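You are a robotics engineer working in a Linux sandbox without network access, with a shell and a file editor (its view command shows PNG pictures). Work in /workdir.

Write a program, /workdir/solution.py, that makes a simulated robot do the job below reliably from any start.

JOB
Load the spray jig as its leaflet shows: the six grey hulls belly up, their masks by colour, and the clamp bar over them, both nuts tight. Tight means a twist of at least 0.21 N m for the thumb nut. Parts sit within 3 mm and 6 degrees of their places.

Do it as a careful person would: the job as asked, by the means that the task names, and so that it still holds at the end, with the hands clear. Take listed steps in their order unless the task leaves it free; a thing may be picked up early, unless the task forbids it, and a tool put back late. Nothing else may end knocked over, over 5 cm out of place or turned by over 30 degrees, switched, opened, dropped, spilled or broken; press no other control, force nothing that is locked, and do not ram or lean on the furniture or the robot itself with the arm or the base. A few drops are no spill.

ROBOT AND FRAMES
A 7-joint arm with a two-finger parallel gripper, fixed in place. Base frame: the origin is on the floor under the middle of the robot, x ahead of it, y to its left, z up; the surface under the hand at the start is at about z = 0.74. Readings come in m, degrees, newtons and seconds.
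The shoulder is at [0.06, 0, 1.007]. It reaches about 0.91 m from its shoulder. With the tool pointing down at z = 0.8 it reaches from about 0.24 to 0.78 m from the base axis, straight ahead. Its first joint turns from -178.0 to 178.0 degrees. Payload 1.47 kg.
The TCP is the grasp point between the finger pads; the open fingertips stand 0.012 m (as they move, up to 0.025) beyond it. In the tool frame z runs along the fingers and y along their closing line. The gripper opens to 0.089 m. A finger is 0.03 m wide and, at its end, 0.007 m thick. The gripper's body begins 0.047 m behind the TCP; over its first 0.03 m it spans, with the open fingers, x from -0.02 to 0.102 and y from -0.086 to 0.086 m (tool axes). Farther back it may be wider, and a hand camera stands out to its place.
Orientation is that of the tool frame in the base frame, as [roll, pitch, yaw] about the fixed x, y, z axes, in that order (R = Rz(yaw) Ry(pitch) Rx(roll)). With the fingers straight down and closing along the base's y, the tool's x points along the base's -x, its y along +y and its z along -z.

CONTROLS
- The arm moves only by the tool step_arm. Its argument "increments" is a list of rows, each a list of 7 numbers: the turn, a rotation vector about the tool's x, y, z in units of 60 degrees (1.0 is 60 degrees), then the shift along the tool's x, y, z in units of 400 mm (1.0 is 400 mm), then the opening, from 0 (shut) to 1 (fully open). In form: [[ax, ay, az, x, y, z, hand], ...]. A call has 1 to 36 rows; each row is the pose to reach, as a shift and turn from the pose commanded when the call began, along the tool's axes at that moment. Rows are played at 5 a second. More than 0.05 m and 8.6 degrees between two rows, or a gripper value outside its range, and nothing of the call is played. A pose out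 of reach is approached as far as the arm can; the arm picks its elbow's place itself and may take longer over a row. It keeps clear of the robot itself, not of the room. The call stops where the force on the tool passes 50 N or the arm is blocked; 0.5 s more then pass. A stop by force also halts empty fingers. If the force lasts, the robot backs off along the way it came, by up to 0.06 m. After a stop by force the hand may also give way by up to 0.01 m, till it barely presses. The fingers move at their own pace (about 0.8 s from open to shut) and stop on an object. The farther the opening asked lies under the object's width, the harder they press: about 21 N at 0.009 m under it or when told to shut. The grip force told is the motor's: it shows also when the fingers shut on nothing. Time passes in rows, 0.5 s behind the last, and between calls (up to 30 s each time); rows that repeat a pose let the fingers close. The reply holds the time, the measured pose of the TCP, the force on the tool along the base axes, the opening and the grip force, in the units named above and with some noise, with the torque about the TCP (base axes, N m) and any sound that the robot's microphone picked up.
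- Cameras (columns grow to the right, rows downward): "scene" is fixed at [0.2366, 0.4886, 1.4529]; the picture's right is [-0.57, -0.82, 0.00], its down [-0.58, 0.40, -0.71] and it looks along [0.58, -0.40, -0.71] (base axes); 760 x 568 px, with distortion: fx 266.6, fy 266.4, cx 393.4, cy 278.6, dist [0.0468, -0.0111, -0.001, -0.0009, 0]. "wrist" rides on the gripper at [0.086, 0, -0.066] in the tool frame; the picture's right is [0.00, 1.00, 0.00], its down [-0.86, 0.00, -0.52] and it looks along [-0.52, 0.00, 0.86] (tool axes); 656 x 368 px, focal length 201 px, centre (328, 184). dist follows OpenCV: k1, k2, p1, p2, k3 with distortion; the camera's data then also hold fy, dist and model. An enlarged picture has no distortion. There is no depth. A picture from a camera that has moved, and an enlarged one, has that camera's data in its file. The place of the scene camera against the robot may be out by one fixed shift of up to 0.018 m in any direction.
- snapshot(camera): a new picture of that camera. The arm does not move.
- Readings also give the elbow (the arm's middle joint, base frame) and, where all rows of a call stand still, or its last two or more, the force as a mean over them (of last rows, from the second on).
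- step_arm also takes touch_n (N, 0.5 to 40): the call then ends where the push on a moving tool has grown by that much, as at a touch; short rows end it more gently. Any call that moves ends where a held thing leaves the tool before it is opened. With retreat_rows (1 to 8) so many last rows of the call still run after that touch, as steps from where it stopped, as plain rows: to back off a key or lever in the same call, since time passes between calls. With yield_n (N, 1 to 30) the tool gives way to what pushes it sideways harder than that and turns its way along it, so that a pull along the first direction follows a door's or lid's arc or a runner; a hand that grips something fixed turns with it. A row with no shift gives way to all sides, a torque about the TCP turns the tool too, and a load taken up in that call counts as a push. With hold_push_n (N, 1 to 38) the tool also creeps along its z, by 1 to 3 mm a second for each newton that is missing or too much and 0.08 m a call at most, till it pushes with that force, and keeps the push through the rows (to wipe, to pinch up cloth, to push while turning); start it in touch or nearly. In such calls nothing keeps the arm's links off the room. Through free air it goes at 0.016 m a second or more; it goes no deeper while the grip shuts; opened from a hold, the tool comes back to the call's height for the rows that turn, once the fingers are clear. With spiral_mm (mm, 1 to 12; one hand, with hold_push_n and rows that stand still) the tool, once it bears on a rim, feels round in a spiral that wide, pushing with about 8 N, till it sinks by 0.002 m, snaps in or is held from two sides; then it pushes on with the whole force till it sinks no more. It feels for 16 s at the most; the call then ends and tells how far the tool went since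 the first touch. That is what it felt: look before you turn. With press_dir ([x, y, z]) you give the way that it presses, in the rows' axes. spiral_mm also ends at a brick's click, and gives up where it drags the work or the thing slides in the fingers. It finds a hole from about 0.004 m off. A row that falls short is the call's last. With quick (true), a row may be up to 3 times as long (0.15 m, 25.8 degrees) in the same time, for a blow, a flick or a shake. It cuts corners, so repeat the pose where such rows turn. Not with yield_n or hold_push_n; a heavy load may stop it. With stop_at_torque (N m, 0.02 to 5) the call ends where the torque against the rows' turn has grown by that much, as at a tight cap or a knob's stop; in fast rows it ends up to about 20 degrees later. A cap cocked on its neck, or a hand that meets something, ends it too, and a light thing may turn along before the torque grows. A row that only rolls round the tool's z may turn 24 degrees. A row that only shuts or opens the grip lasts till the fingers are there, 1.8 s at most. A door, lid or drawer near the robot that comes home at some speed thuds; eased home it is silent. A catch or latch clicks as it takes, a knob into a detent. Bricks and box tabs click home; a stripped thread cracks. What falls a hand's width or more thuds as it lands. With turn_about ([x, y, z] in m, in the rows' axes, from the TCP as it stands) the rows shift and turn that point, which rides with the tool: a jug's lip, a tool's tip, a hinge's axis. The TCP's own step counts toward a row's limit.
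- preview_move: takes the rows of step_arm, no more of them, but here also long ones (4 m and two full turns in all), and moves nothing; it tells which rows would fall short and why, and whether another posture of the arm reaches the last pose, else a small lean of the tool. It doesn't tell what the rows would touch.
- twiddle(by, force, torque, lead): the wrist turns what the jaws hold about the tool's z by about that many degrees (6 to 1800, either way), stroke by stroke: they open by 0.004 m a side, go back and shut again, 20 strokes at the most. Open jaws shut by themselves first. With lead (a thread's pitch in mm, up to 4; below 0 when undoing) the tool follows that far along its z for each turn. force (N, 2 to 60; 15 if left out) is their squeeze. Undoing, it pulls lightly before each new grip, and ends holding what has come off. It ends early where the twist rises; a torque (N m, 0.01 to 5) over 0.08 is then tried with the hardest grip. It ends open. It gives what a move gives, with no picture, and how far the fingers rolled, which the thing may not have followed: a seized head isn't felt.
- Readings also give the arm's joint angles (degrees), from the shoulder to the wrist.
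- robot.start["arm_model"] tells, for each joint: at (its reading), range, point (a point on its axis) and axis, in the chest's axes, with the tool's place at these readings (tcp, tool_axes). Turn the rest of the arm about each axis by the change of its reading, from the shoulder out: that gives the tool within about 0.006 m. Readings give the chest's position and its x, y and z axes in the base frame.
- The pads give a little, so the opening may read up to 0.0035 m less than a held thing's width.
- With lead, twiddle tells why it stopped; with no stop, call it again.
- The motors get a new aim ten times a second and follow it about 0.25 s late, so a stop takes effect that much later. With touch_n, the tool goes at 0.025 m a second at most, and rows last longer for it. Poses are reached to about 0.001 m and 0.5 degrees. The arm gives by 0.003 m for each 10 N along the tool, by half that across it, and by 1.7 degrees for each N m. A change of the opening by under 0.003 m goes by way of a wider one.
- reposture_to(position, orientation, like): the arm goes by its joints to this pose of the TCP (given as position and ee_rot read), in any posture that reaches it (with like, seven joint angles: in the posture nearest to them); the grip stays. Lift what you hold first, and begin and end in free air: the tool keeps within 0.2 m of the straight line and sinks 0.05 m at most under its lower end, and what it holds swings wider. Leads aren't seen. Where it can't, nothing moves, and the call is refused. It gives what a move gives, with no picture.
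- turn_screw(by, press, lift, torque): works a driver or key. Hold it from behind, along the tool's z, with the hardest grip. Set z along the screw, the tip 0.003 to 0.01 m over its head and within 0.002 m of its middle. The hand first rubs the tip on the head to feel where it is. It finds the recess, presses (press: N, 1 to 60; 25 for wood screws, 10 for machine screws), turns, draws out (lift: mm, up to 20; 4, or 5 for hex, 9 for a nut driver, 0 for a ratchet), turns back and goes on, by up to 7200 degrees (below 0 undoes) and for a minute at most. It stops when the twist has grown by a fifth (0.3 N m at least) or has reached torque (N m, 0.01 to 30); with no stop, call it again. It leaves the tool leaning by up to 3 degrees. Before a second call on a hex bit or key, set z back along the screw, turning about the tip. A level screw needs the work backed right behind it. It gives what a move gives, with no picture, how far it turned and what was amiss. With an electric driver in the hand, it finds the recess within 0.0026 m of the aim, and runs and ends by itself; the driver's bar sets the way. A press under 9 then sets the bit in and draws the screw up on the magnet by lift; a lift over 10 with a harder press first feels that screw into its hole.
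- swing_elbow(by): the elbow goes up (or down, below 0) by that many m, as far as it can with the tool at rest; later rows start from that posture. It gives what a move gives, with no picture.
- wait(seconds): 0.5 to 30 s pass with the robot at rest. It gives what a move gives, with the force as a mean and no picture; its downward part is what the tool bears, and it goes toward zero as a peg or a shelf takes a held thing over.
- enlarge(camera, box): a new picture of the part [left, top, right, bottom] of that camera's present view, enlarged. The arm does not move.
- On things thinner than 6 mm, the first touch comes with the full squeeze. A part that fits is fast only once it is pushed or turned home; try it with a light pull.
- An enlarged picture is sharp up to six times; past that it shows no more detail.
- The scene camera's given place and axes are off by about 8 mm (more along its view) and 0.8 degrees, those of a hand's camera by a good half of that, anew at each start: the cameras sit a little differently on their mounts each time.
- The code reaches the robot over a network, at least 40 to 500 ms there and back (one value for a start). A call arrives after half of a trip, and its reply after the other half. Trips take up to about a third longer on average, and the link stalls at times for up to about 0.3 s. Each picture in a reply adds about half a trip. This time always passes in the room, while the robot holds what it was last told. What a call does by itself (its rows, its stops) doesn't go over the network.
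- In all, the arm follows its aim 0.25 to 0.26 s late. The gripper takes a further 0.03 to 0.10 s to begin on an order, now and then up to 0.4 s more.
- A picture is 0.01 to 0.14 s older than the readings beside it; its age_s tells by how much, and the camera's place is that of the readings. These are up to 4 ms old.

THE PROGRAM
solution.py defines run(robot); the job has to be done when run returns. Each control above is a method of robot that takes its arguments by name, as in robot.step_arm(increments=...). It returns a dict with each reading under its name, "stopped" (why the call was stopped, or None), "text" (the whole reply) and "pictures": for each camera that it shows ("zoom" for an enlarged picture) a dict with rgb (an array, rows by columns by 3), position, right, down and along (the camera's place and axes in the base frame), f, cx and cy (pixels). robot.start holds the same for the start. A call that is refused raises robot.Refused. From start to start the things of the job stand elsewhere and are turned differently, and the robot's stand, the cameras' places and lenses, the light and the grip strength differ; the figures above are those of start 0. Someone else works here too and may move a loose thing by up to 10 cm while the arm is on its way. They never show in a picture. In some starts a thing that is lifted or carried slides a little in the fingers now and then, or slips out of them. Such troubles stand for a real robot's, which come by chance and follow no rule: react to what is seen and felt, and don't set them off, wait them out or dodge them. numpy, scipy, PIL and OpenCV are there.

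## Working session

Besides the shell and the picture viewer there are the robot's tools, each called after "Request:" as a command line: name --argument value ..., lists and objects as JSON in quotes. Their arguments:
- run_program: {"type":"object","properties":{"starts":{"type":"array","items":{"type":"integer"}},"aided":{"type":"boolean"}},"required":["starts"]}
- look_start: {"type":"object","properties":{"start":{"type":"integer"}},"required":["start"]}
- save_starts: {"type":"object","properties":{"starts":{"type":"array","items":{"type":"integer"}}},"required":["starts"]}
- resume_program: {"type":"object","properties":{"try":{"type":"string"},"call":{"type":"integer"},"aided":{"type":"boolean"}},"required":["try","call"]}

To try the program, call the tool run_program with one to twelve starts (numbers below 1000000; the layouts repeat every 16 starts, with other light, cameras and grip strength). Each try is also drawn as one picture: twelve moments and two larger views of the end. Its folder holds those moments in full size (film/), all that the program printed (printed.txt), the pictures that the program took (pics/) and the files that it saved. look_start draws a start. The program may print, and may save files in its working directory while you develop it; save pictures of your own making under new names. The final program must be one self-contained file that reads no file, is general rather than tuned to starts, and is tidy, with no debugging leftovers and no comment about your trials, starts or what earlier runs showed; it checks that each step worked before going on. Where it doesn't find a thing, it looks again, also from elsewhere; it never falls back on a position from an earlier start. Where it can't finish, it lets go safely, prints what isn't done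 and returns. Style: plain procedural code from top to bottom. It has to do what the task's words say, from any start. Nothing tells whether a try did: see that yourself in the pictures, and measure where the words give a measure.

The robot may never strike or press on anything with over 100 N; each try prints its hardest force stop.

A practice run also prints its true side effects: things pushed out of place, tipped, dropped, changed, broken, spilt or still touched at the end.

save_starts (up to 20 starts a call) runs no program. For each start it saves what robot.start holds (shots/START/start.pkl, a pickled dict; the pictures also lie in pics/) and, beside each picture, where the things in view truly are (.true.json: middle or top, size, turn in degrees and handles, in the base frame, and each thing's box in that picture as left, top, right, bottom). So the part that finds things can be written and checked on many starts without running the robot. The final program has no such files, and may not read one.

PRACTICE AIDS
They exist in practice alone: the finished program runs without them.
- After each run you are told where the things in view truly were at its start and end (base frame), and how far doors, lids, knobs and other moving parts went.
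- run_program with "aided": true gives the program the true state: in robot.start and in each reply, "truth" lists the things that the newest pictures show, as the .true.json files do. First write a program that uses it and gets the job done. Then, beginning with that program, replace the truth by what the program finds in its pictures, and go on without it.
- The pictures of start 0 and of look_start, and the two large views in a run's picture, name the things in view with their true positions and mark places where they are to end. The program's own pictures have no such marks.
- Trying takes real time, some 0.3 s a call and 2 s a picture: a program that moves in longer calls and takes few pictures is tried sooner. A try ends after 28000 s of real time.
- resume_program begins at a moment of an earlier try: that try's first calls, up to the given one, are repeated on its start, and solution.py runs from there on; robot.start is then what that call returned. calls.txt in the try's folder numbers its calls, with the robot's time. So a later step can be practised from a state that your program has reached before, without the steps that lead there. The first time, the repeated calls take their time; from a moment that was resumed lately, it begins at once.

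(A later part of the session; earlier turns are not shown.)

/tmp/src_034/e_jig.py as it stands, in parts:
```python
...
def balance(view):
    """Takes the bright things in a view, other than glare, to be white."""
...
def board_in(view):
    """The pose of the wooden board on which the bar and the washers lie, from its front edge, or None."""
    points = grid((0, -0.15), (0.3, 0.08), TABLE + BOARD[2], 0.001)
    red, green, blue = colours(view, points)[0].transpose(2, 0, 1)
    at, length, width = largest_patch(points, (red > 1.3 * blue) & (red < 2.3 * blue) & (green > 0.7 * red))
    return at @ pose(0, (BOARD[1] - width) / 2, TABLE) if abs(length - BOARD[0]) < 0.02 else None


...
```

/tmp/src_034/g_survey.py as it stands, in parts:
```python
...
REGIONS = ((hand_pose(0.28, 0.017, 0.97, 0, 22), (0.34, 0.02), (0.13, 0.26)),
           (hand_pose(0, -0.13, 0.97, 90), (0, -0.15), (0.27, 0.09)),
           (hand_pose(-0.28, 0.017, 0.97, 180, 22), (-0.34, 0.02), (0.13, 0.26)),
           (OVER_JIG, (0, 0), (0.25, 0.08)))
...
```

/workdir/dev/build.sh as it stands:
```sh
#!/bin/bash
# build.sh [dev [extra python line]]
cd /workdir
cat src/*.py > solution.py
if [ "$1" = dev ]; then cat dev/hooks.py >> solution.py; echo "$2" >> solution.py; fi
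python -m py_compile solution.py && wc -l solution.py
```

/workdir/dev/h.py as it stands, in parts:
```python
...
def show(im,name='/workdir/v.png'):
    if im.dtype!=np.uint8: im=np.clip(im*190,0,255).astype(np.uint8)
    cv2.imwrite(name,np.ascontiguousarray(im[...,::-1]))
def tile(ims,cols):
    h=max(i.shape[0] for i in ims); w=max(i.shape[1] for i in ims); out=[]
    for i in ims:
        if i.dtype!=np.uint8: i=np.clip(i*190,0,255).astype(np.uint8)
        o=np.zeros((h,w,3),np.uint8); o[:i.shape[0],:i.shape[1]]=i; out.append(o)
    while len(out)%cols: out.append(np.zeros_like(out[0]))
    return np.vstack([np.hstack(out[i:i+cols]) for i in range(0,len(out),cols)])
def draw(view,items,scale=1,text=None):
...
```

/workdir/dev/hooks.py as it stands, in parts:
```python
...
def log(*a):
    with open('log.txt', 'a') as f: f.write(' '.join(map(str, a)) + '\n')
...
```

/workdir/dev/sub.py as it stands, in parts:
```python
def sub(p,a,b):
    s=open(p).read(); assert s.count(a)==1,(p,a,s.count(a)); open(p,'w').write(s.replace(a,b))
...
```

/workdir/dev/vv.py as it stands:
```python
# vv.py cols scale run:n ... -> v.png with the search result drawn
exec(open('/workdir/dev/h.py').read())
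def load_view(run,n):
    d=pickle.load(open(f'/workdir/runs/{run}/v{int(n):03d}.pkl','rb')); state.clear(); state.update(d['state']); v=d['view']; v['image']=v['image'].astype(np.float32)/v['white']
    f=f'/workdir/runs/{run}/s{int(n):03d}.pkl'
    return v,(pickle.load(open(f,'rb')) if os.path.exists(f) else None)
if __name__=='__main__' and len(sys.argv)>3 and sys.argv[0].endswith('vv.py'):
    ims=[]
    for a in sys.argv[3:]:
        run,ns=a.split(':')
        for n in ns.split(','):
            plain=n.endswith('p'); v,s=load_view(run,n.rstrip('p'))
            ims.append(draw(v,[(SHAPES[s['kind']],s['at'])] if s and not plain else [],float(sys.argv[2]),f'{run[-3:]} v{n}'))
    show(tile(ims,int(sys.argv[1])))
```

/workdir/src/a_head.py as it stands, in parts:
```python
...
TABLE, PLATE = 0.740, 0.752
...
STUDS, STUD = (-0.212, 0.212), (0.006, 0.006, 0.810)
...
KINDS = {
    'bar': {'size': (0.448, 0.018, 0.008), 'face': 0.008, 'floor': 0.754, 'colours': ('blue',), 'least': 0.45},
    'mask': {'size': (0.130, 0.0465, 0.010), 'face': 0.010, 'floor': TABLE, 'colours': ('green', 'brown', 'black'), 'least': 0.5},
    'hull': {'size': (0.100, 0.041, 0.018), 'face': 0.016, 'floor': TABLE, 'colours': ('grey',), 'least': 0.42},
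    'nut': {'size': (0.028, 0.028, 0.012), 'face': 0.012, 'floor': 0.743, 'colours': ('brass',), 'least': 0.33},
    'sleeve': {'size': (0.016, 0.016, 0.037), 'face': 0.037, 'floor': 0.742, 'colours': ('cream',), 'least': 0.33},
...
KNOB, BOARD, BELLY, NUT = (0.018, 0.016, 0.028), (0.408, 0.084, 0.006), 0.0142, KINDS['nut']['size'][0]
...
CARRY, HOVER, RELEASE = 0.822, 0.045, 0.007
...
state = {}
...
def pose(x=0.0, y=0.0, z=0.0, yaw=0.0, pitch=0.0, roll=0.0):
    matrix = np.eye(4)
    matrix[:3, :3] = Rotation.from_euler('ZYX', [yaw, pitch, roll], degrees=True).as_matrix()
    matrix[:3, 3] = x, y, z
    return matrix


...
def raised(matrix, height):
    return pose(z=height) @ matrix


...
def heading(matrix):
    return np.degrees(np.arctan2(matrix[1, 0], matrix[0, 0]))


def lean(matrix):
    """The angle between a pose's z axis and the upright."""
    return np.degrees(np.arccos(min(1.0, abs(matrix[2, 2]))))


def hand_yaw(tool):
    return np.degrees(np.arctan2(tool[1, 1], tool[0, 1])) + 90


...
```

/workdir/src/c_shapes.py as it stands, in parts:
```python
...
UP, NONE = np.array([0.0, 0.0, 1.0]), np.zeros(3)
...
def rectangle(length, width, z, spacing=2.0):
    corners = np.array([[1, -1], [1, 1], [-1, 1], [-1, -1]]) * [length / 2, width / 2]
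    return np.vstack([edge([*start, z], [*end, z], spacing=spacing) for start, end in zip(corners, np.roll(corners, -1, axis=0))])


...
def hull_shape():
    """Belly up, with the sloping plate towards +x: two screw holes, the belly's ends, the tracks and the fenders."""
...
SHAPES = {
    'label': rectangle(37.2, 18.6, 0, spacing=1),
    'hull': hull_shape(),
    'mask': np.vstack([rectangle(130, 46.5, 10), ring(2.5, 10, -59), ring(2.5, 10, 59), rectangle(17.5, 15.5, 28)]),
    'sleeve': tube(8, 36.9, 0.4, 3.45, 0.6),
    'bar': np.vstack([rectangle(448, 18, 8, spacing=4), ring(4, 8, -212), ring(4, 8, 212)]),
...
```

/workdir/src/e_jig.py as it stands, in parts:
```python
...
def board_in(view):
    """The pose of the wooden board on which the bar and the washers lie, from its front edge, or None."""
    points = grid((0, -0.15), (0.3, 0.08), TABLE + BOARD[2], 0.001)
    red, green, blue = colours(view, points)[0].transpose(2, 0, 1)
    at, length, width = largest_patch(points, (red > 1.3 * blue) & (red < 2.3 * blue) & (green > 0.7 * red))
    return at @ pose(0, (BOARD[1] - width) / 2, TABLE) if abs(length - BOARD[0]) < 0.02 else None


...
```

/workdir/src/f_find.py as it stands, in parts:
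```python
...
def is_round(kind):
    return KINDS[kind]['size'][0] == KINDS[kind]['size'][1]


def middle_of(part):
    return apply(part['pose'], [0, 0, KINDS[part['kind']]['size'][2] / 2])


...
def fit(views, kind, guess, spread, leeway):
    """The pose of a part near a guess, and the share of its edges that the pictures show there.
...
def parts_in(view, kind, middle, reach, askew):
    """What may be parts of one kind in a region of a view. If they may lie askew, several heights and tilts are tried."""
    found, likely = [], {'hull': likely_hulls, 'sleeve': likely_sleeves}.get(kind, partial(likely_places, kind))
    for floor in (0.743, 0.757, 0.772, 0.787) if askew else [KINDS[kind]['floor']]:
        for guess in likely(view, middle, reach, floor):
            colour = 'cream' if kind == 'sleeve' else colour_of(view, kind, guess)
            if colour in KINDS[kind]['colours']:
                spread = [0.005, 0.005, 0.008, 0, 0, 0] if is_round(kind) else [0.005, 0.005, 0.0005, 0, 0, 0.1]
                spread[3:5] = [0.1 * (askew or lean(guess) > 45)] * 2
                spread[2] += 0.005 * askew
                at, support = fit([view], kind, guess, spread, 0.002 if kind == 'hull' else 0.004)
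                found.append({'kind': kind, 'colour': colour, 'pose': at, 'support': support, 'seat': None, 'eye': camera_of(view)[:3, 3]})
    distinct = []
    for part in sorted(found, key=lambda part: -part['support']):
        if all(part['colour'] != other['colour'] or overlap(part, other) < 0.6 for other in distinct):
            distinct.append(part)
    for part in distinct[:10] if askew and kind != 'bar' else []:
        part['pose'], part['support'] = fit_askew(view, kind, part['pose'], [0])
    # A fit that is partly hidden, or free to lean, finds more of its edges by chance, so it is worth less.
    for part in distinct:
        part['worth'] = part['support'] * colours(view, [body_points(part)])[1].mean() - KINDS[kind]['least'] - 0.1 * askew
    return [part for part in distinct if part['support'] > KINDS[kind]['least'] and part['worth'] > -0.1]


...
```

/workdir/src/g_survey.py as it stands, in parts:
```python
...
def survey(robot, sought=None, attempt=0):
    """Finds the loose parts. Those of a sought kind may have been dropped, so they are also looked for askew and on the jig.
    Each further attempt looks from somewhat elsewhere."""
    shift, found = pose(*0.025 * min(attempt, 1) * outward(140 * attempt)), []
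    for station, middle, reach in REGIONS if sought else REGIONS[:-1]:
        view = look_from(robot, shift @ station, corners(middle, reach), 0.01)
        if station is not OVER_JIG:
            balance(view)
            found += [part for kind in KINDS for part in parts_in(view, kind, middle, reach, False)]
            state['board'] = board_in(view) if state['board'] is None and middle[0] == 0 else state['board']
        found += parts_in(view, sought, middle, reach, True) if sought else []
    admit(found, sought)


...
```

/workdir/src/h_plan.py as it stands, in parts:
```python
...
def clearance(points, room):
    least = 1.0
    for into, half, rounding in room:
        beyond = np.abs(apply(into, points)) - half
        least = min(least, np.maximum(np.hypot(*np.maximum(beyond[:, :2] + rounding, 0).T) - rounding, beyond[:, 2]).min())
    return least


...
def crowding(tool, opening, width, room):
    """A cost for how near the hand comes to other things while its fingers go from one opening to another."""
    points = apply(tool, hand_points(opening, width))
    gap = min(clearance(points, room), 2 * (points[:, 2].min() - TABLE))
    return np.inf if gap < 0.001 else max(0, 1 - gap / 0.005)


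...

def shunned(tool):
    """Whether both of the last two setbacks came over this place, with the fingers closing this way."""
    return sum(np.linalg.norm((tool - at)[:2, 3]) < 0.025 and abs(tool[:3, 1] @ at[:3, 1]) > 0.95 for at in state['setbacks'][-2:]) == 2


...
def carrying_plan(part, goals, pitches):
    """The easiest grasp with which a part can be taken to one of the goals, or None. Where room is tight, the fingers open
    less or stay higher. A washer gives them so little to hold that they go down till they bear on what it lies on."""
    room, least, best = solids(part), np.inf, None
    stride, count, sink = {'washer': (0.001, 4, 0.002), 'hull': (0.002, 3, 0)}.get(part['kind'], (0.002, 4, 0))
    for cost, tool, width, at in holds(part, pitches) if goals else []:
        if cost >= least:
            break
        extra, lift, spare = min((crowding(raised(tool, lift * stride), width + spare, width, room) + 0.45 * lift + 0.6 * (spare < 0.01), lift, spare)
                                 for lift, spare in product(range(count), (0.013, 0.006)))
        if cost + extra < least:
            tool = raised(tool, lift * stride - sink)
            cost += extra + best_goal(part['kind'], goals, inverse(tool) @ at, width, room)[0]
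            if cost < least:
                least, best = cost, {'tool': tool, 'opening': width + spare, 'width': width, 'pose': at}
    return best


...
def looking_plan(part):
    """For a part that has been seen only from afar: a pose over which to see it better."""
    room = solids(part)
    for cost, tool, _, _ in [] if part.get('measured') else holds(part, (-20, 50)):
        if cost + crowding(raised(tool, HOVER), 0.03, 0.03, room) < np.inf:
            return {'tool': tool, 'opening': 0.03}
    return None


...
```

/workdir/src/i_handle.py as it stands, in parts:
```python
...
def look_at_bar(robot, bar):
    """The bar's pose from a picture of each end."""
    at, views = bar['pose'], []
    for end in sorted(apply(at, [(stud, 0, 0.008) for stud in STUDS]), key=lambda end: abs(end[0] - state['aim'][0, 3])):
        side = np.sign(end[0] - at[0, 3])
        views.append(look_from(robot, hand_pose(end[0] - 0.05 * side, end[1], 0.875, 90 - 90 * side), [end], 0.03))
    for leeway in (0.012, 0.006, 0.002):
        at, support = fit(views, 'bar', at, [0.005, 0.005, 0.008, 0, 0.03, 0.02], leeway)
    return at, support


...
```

View /workdir/v.png

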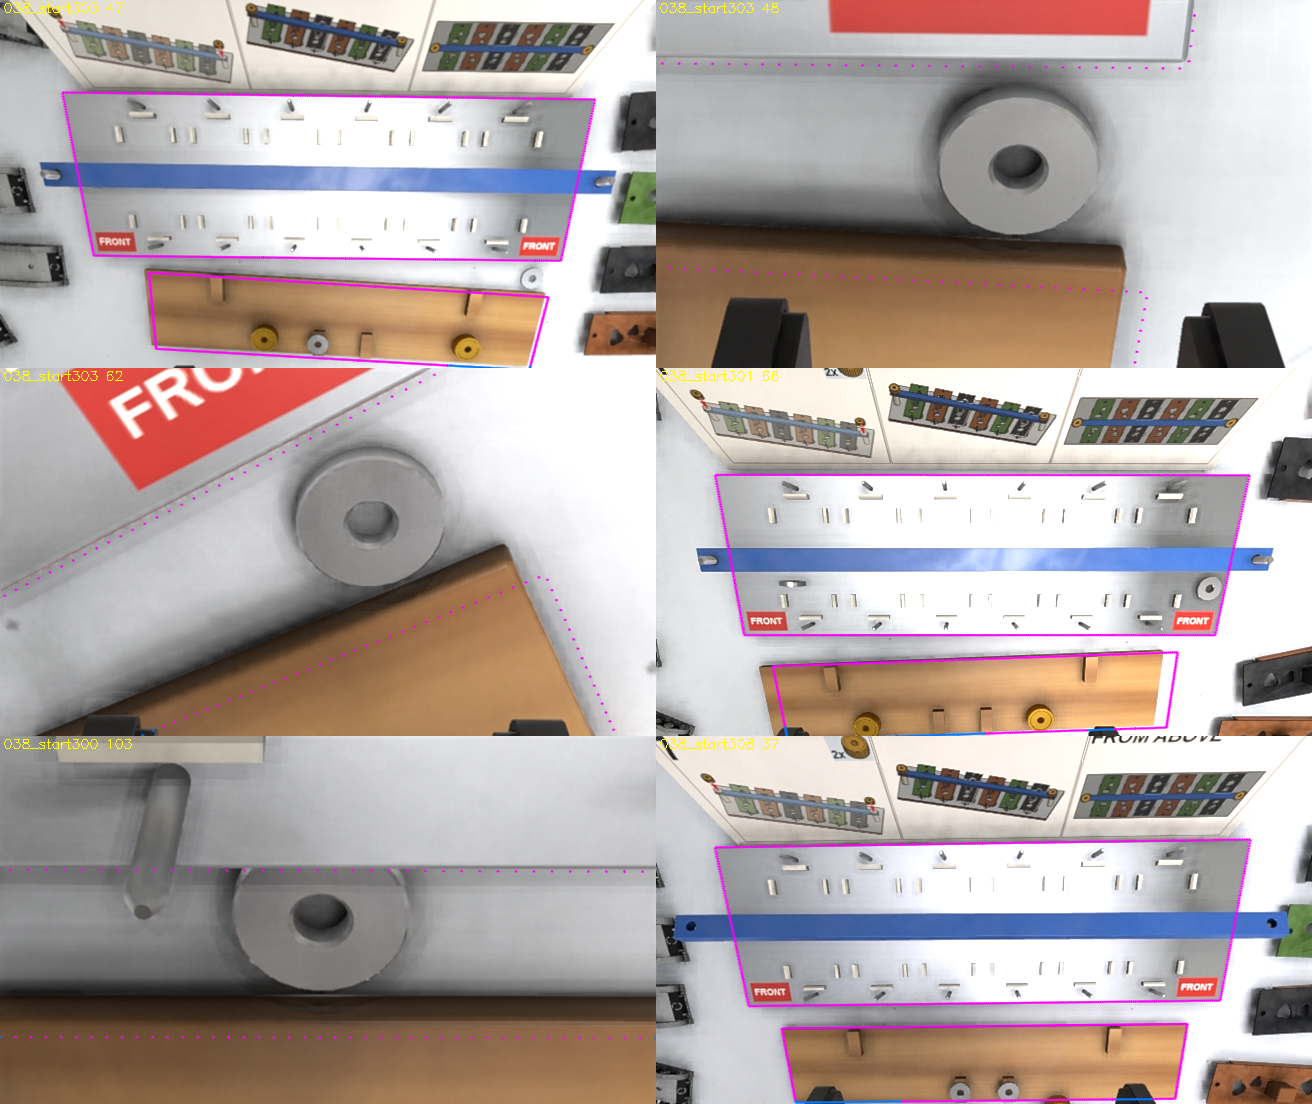

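```bash
cd /workdir; cat > dev/t41.py <<'E'
exec(open('/workdir/dev/vv.py').read())
import re
SHAPES['board']=rectangle(408,84,6,spacing=4)
ims=[]
for run in sorted(os.listdir('/workdir/runs')):
    if run[:3] not in ('034','038'): continue
    L=open(f'/workdir/runs/{run}/log.txt').read().split('\n'); ns=[]
    for i,l in enumerate(L):
        if l.startswith('> survey'):
            ph=[m for m in L[i:i+14] if m.startswith('  photo')]
            if len(ph)>1: ns.append(int(ph[1].split()[1][1:]))
    out=[]
    for n in ns[:7]:
        v,_=load_view(run,n); balance(v)
        b=board_in(v)
        if b is None: out.append('None'); continue
        f,s=fit([v],'board',b,[0.004,0.004,0,0,0,0.02],0.005)
        out.append('(%.0f %.0f %.1f > %.0f %.0f %.1f s%.2f)'%(*b[:2,3]*1000,heading(b),*f[:2,3]*1000,heading(f),s))
        if run[-3:] in ('303','300') and n in ns[:2]: ims.append(draw(v,[(SHAPES['board'],f)],1,f'{run} {n}'))
    print(run,*out)
show(tile(ims,2))
E
python dev/t41.py; grep -h -i -B1 -A12 '"name": ".*board\|"name": ".*tray\|"name": ".*rack' shots/0/pics/*scene*.true.json | tr -d '\n ' | cut -c1-600
```

```text
034_start301 (-4 -139 2.1 > -4 -139 2.1 s0.86)
034_start302 (0 -137 0.0 > 0 -137 0.0 s0.87)
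034_start304 (0 -137 0.0 > -0 -137 0.0 s0.88) (0 -137 0.0 > -0 -137 -0.0 s0.88)
034_start306 (-0 -137 0.0 > -1 -137 -0.0 s0.86)
034_start308 (1 -138 -0.1 > 0 -137 -0.0 s0.84) (-0 -138 -0.2 > -0 -137 -0.0 s0.83) (-0 -138 0.2 > -0 -137 -0.0 s0.83) (0 -138 -0.1 > 0 -138 -0.0 s0.84) (0 -137 0.0 > -0 -137 -0.0 s0.82) (0 -139 0.0 > -0 -138 -0.0 s0.84) (0 -137 0.0 > -0 -137 -0.0 s0.83)
034_start311 (0 -138 0.0 > -0 -137 -0.1 s0.83) (0 -138 -0.2 > -0 -137 -0.0 s0.84) (0 -137 0.0 > 0 -137 -0.1 s0.83) (-1 -137 0.0 > -0 -137 -0.0 s0.84) (0 -137 0.0 > -0 -137 -0.1 s0.88)
034_start312 (0 -138 0.0 > 0 -137 -0.0 s0.84)
034_start315 (27 -131 0.0 > 27 -132 0.0 s0.86)
038_start300 (0 -141 0.2 > 0 -137 0.0 s0.82) (0 -141 0.0 > 0 -137 -0.0 s0.85) (0 -141 0.0 > -0 -137 -0.0 s0.85) (0 -139 0.6 > 0 -137 0.0 s0.84) (0 -140 0.0 > -0 -137 0.0 s0.86) (0 -141 0.0 > 0 -137 -0.0 s0.86) (0 -141 0.0 > 0 -137 0.0 s0.86)
038_start301 (-3 -139 2.0 > -4 -139 2.0 s0.86) (-4 -138 2.0 > -4 -138 2.0 s0.89) (-4 -139 2.1 > -4 -139 2.0 s0.91) (-11 -140 2.1 > -11 -139 2.1 s0.85) (-17 -139 2.2 > -18 -139 2.2 s0.91) (-17 -139 2.2 > -17 -138 2.2 s0.86) (-18 -138 2.4 > -18 -138 2.4 s0.91)
038_start303 (22 -140 -3.1 > 22 -140 -3.1 s0.88) (22 -142 -3.0 > 22 -140 -3.0 s0.90) (18 -137 -2.8 > 18 -135 -2.8 s0.89) (18 -136 -2.9 > 18 -136 -2.9 s0.91) (18 -137 -2.9 > 18 -135 -2.9 s0.88) (18 -137 -2.8 > 18 -136 -2.9 s0.89) (10 -136 -2.5 > 10 -136 -2.6 s0.90)
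038_start304 (0 -137 0.0 > -0 -137 -0.0 s0.89) (0 -137 0.0 > -0 -137 -0.0 s0.89) (0 -137 0.0 > -0 -137 -0.0 s0.88) (0 -137 0.0 > -0 -137 -0.0 s0.88) (0 -137 0.0 > -0 -138 -0.0 s0.89) (-0 -137 0.0 > -0 -137 -0.0 s0.85) (-0 -137 0.0 > -0 -137 -0.0 s0.90)
038_start308 (-0 -137 0.0 > -0 -137 0.0 s0.83) (0 -138 -0.1 > 0 -137 -0.0 s0.84) (0 -137 0.0 > -0 -137 0.0 s0.85) (-0 -137 0.0 > -0 -137 -0.0 s0.84) (0 -138 0.0 > -0 -138 0.0 s0.87) (-0 -138 0.0 > -0 -137 0.0 s0.83) (0 -138 0.0 > -0 -137 0.0 s0.86)
038_start310 (-0 -138 0.0 > -0 -137 -0.0 s0.82) (0 -138 0.0 > 0 -137 -0.0 s0.82) (-1 -139 0.4 > -0 -137 -0.0 s0.83) (-0 -139 0.3 > -0 -137 -0.0 s0.83) (0 -138 0.0 > 0 -137 -0.0 s0.85)
```

View /workdir/v.png

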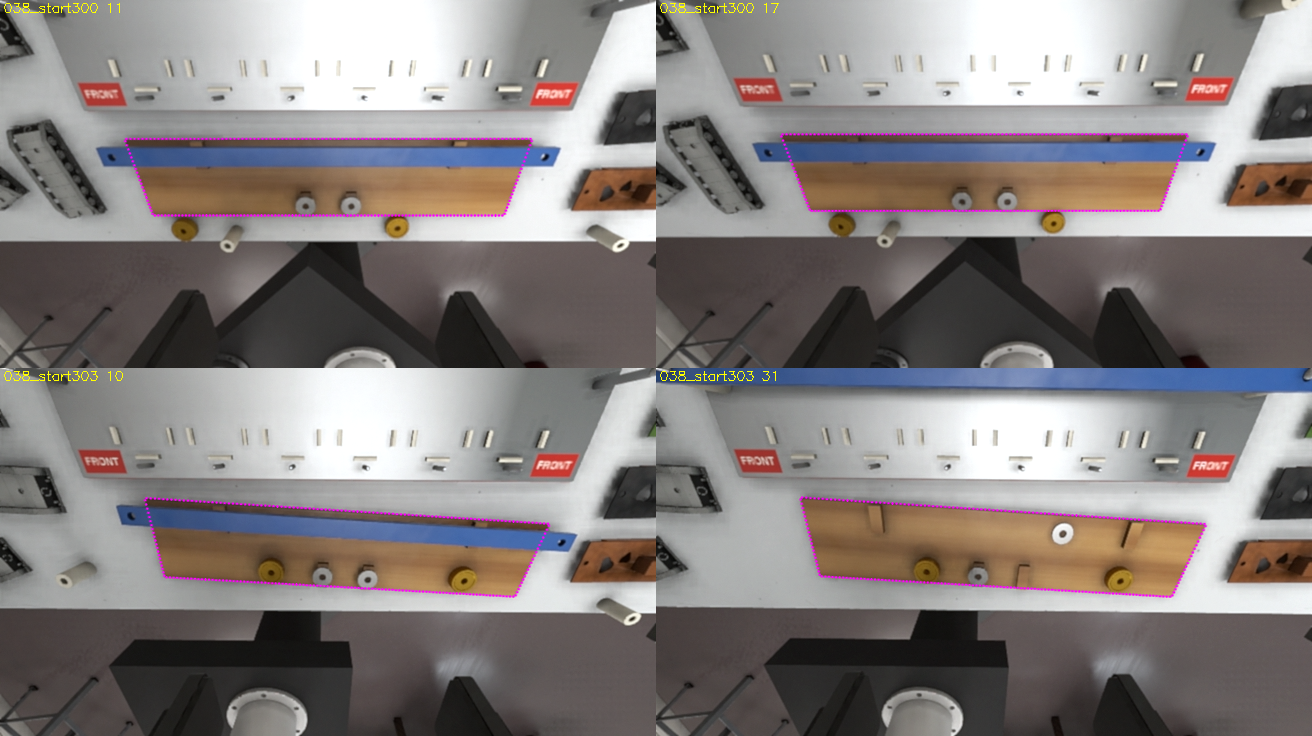

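```bash
cd /workdir; python dev/vv.py 2 1 038_start300:85p,86p,87p,88p; sed -n '612,620p' runs/038_start300/log.txt | cut -c1-220
```

```text
  c293 t675 step 1 [  24.7 -163.8  776. ] hy90.0 l0.3 F[0.  0.6 1.5] Tz-0.05 w21.9/28 q[ 22  -5  30 160   7  24   0] m0.24,24,4  
  c294 t677 step 3 [  25.9 -165.6  796.4] hy90.0 l0.3 F[0.3 0.5 0.7] Tz-0.02 w21.9/28 q[ 23 -10  28 160  10  30  -3] m0.24,29,4  
> put_in_place t677
> lower t677
FORCED DROP washer row 18 at [212.4   0.4 844.9]
  c295 t682 step 22 [213.1   1.9 842.6] hy74.7 l0.4 F[-0.3 -0.4  0.5] Tz0.01 w34.3/0 q[ 12  17  15 118  -7  46   2] m0.44,46,-2  forced drop of washer
TROUBLE lower a move was cut short: forced drop of washer
TROUBLE put_in_place a move was cut short: forced drop of washer
> let_go t682
```

View /workdir/v.png

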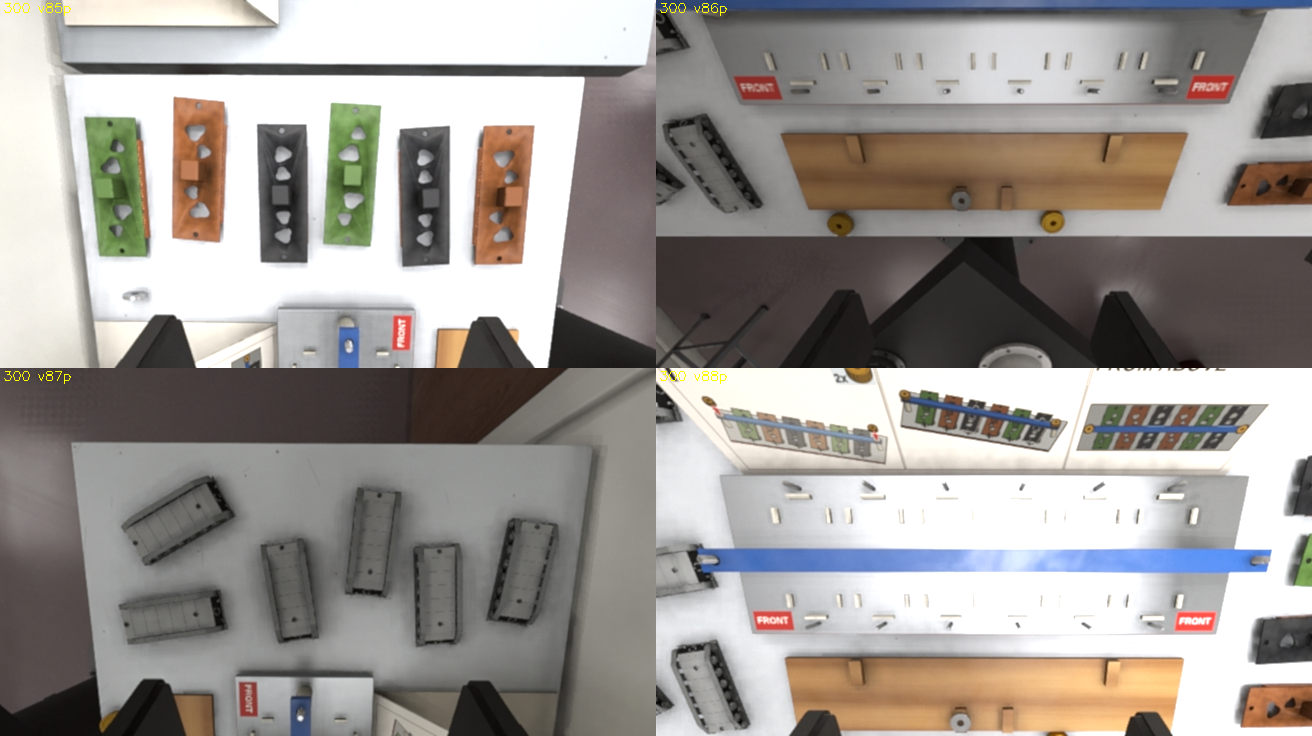

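```bash
cd /workdir; cp -r src /tmp/src_038; cat dev/sub.py; cat > /tmp/e1.py <<'E'
exec(open('/workdir/dev/sub.py').read())
sub('c_shapes',"""    'hull': hull_shape(),
""","""    'board': rectangle(408, 84, 6, spacing=4),
    'hull': hull_shape(),
""")
sub('e_jig','''"""The pose of the wooden board on which the bar and the washers lie, from its front edge, or None."""''','''"""The pose of the wooden board on which the bar and the washers lie. If it does not show, the pose known so far."""''')
sub('e_jig',"""    return at @ pose(0, (BOARD[1] - width) / 2, TABLE) if abs(length - BOARD[0]) < 0.02 else None
""","""    if abs(length - BOARD[0]) > 0.02:
        return state['board']
    return fit([view], 'board', at @ pose(0, (BOARD[1] - width) / 2, TABLE), [0.004, 0.004, 0, 0, 0, 0.02], 0.005)[0]
""")
sub('g_survey',"board_in(view) if state['board'] is None and middle[0] == 0 else state['board']","board_in(view) if middle[0] == 0 else state['board']")
sub('f_find',"""    for floor in (0.743, 0.757, 0.772, 0.787) if askew else [KINDS[kind]['floor']]:""","""    for floor in (0.743, 0.757, 0.772, 0.787) + (0.8, STUD[2]) * (kind == 'bar') if askew else [KINDS[kind]['floor']]:""")
sub('i_handle',"end[1], 0.875, 90 - 90 * side)","end[1], max(0.875, end[2] + 0.078), 90 - 90 * side)")
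sub('h_plan',"""def shunned(tool):""",'''def blindness(tool, part, room):
    """A cost for a small part, not yet measured, that would be hidden from the camera when the hand hovers over it."""
    if part.get('measured') or not is_round(part['kind']):
        return 0
    eye = (raised(tool, HOVER) @ state['mount'])[:3, 3]
    return 5 * (clearance(np.linspace(eye, middle_of(part) + 0.005 * UP, 40), room) < 0.002)


def shunned(tool):''')
sub('h_plan',"""        if cost + extra < least:
            tool = raised(tool, lift * stride - sink)""","""        extra += blindness(tool, part, room)
        if cost + extra < least:
            tool = raised(tool, lift * stride - sink)""")
sub('h_plan',"""        if cost + crowding(raised(tool, HOVER), 0.03, 0.03, room) < np.inf:""","""        if cost + crowding(raised(tool, HOVER), 0.03, 0.03, room) < np.inf and not blindness(tool, part, room):""")
E
python /tmp/e1.py
cat > dev/t42.py <<'E'
exec(open('/workdir/dev/vv.py').read())
fmt=lambda P:'%s y%.1f l%.1f'%(P[:3,3]*1000,heading(P),lean(P))
for n in (37,45,53,61,69,77):
    v,_=load_view('038_start308',n); t=time.time()
    print(n,[(fmt(p['pose']),round(p['support'],2)) for p in parts_in(v,'bar',*REGIONS[-1][1:],True)],time.time()-t)
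for run,n in (('038_start301',67),('038_start303',48),('038_start303',62)):
    v,s=load_view(run,n)
    if '303' in run: state['board']=pose(0.018,-0.1355,TABLE,-2.9)
    p=min([p for p in state['parts'] if p['kind']=='washer'],key=lambda p:np.linalg.norm((p['pose']-s['prior'])[:3,3]))
    for measured in (False,True):
        if measured and '303' in run: p['pose']=s['at']
        p['measured']=measured
        for way in (seating_plan,regrasping_plan,looking_plan):
            t=time.time(); pl=way(p); print(run,n,measured,way.__name__,pl and (fmt(pl['tool']),round(hand_yaw(pl['tool']))),'%.1fs'%(time.time()-t))
E
python dev/t42.py
```

```text
def sub(p,a,b):
    s=open(p).read(); assert s.count(a)==1,(p,a,s.count(a)); open(p,'w').write(s.replace(a,b))
def between(p,a,b,new):
    s=open(p).read(); i=s.index(a); j=s.index(b,i) if b else len(s); open(p,'w').write(s[:i]+new+s[j:])
37 [('[-19.94   2.99 796.45] y-0.6 l3.7', np.float64(0.63))] 3.7716598510742188
45 [('[-17.75   2.09 795.48] y-0.3 l4.2', np.float64(0.63))] 4.0253167152404785
53 [('[-46.62   3.87 800.29] y-0.3 l6.4', np.float64(0.66)), ('[ 73.83   6.96 759.86] y179.8 l2.3', np.float64(0.55))] 3.850583076477051
61 [('[-18.44   1.9  797.37] y-0.2 l5.2', np.float64(0.63))] 3.944636583328247
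69 [('[-19.37   3.46 794.72] y-0.7 l3.8', np.float64(0.64))] 4.179870367050171
77 [('[-24.67   3.29 793.28] y-0.7 l3.7', np.float64(0.63))] 3.839888334274292
038_start301 67 False seating_plan ('[210.8  -34.69 776.82] y90.0 l0.0', 90) 3.9s
038_start301 67 False regrasping_plan ('[210.8  -34.69 776.82] y90.0 l0.0', 90) 5.2s
038_start301 67 False looking_plan ('[210.8  -25.69 775.82] y90.0 l0.0', 90) 0.1s
038_start301 67 True seating_plan ('[210.8  -34.69 776.82] y90.0 l0.0', 90) 3.8s
038_start301 67 True regrasping_plan ('[210.8  -34.69 776.82] y90.0 l0.0', 90) 4.6s
038_start301 67 True looking_plan None 0.0s
038_start303 48 False seating_plan ('[203.56 -89.64 770.3 ] y90.0 l0.0', 90) 1.8s
038_start303 48 False regrasping_plan ('[203.56 -89.64 770.3 ] y90.0 l0.0', 90) 2.2s
038_start303 48 False looking_plan ('[203.56 -89.64 772.3 ] y45.0 l0.0', 45) 0.1s
038_start303 48 True seating_plan ('[208.91 -93.83 769.13] y90.0 l19.3', 90) 3.7s
038_start303 48 True regrasping_plan ('[208.91 -93.83 769.13] y90.0 l19.3', 90) 7.7s
038_start303 48 True looking_plan None 0.0s
038_start303 62 False seating_plan ('[197.94 -97.23 770.74] y60.0 l0.0', 60) 2.0s
038_start303 62 False regrasping_plan ('[197.94 -97.23 770.74] y60.0 l0.0', 60) 2.8s
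038_start303 62 False looking_plan ('[202.44 -89.43 772.74] y45.0 l0.0', 45) 0.0s
038_start303 62 True seating_plan None 2.7s
038_start303 62 True regrasping_plan ('[209.28 -89.65 771.78] y60.5 l28.1', 60) 6.2s
038_start303 62 True looking_plan None 0.0sTraceback (most recent call last):
  File "/tmp/e1.py", line 2, in <module>
    sub('c_shapes',"""    'hull': hull_shape(),
    ~~~^^^^^^^^^^^^^^^^^^^^^^^^^^^^^^^^^^^^^^^^
    ""","""    'board': rectangle(408, 84, 6, spacing=4),
    ^^^^^^^^^^^^^^^^^^^^^^^^^^^^^^^^^^^^^^^^^^^^^^^^^^^^^
        'hull': hull_shape(),
        ^^^^^^^^^^^^^^^^^^^^^
    """)
    ^^^^
  File "<string>", line 2, in sub
FileNotFoundError: [Errno 2] No such file or directory: 'c_shapes'
```

```bash
cd /workdir; sed -i -E "s#^sub\('([a-z]_[a-z]+)'#sub('/workdir/src/\1.py'#" /tmp/e1.py; python /tmp/e1.py && python dev/t42.py
```

```text
37 [('[ -3.93   2.69 810.01] y-0.4 l0.6', np.float64(0.79))] 4.640135765075684
45 [('[ -5.04   3.03 809.87] y-0.4 l0.9', np.float64(0.76))] 4.6463329792022705
53 [('[ -3.9    2.06 810.29] y-0.4 l1.5', np.float64(0.77)), ('[ 73.83   6.96 759.86] y179.8 l2.3', np.float64(0.55))] 4.614753246307373
61 [('[ -3.32   3.26 810.18] y-0.5 l1.3', np.float64(0.76))] 4.7483532428741455
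69 [('[ -5.08   2.67 809.71] y-0.4 l0.7', np.float64(0.79))] 5.311270475387573
77 [('[ -3.12   2.49 810.4 ] y-0.4 l0.8', np.float64(0.78))] 5.353143930435181
038_start301 67 False seating_plan ('[213.13 -34.38 776.82] y-75.0 l0.0', -75) 4.2s
038_start301 67 False regrasping_plan ('[213.13 -34.38 776.82] y-75.0 l0.0', -75) 6.2s
038_start301 67 False looking_plan ('[215.3  -33.48 775.82] y-60.0 l0.0', -60) 0.3s
038_start301 67 True seating_plan ('[210.8  -34.69 776.82] y90.0 l0.0', 90) 3.6s
038_start301 67 True regrasping_plan ('[210.8  -34.69 776.82] y90.0 l0.0', 90) 5.2s
038_start301 67 True looking_plan None 0.0s
038_start303 48 False seating_plan ('[203.56 -89.64 770.3 ] y90.0 l0.0', 90) 1.8s
038_start303 48 False regrasping_plan ('[203.56 -89.64 770.3 ] y90.0 l0.0', 90) 2.3s
038_start303 48 False looking_plan ('[203.56 -89.64 772.3 ] y45.0 l0.0', 45) 0.1s
038_start303 48 True seating_plan ('[208.91 -93.83 769.13] y90.0 l19.3', 90) 3.9s
038_start303 48 True regrasping_plan ('[208.91 -93.83 769.13] y90.0 l19.3', 90) 7.5s
038_start303 48 True looking_plan None 0.0s
038_start303 62 False seating_plan ('[197.94 -97.23 770.74] y60.0 l0.0', 60) 2.0s
038_start303 62 False regrasping_plan ('[197.94 -97.23 770.74] y60.0 l0.0', 60) 2.8s
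038_start303 62 False looking_plan ('[202.44 -89.43 772.74] y45.0 l0.0', 45) 0.1s
038_start303 62 True seating_plan None 2.7s
038_start303 62 True regrasping_plan ('[209.28 -89.65 771.78] y60.5 l28.1', 60) 6.0s
038_start303 62 True looking_plan None 0.0s
```

```bash
cd /workdir; dev/build.sh; cp -r src /tmp/src_039; cp solution.py /tmp/solution_039.py; grep -n "pickle\|open(\|DEV\|truth" solution.py; python -m pyflakes solution.py 2>/dev/null
```

```text
1486 solution.py
```

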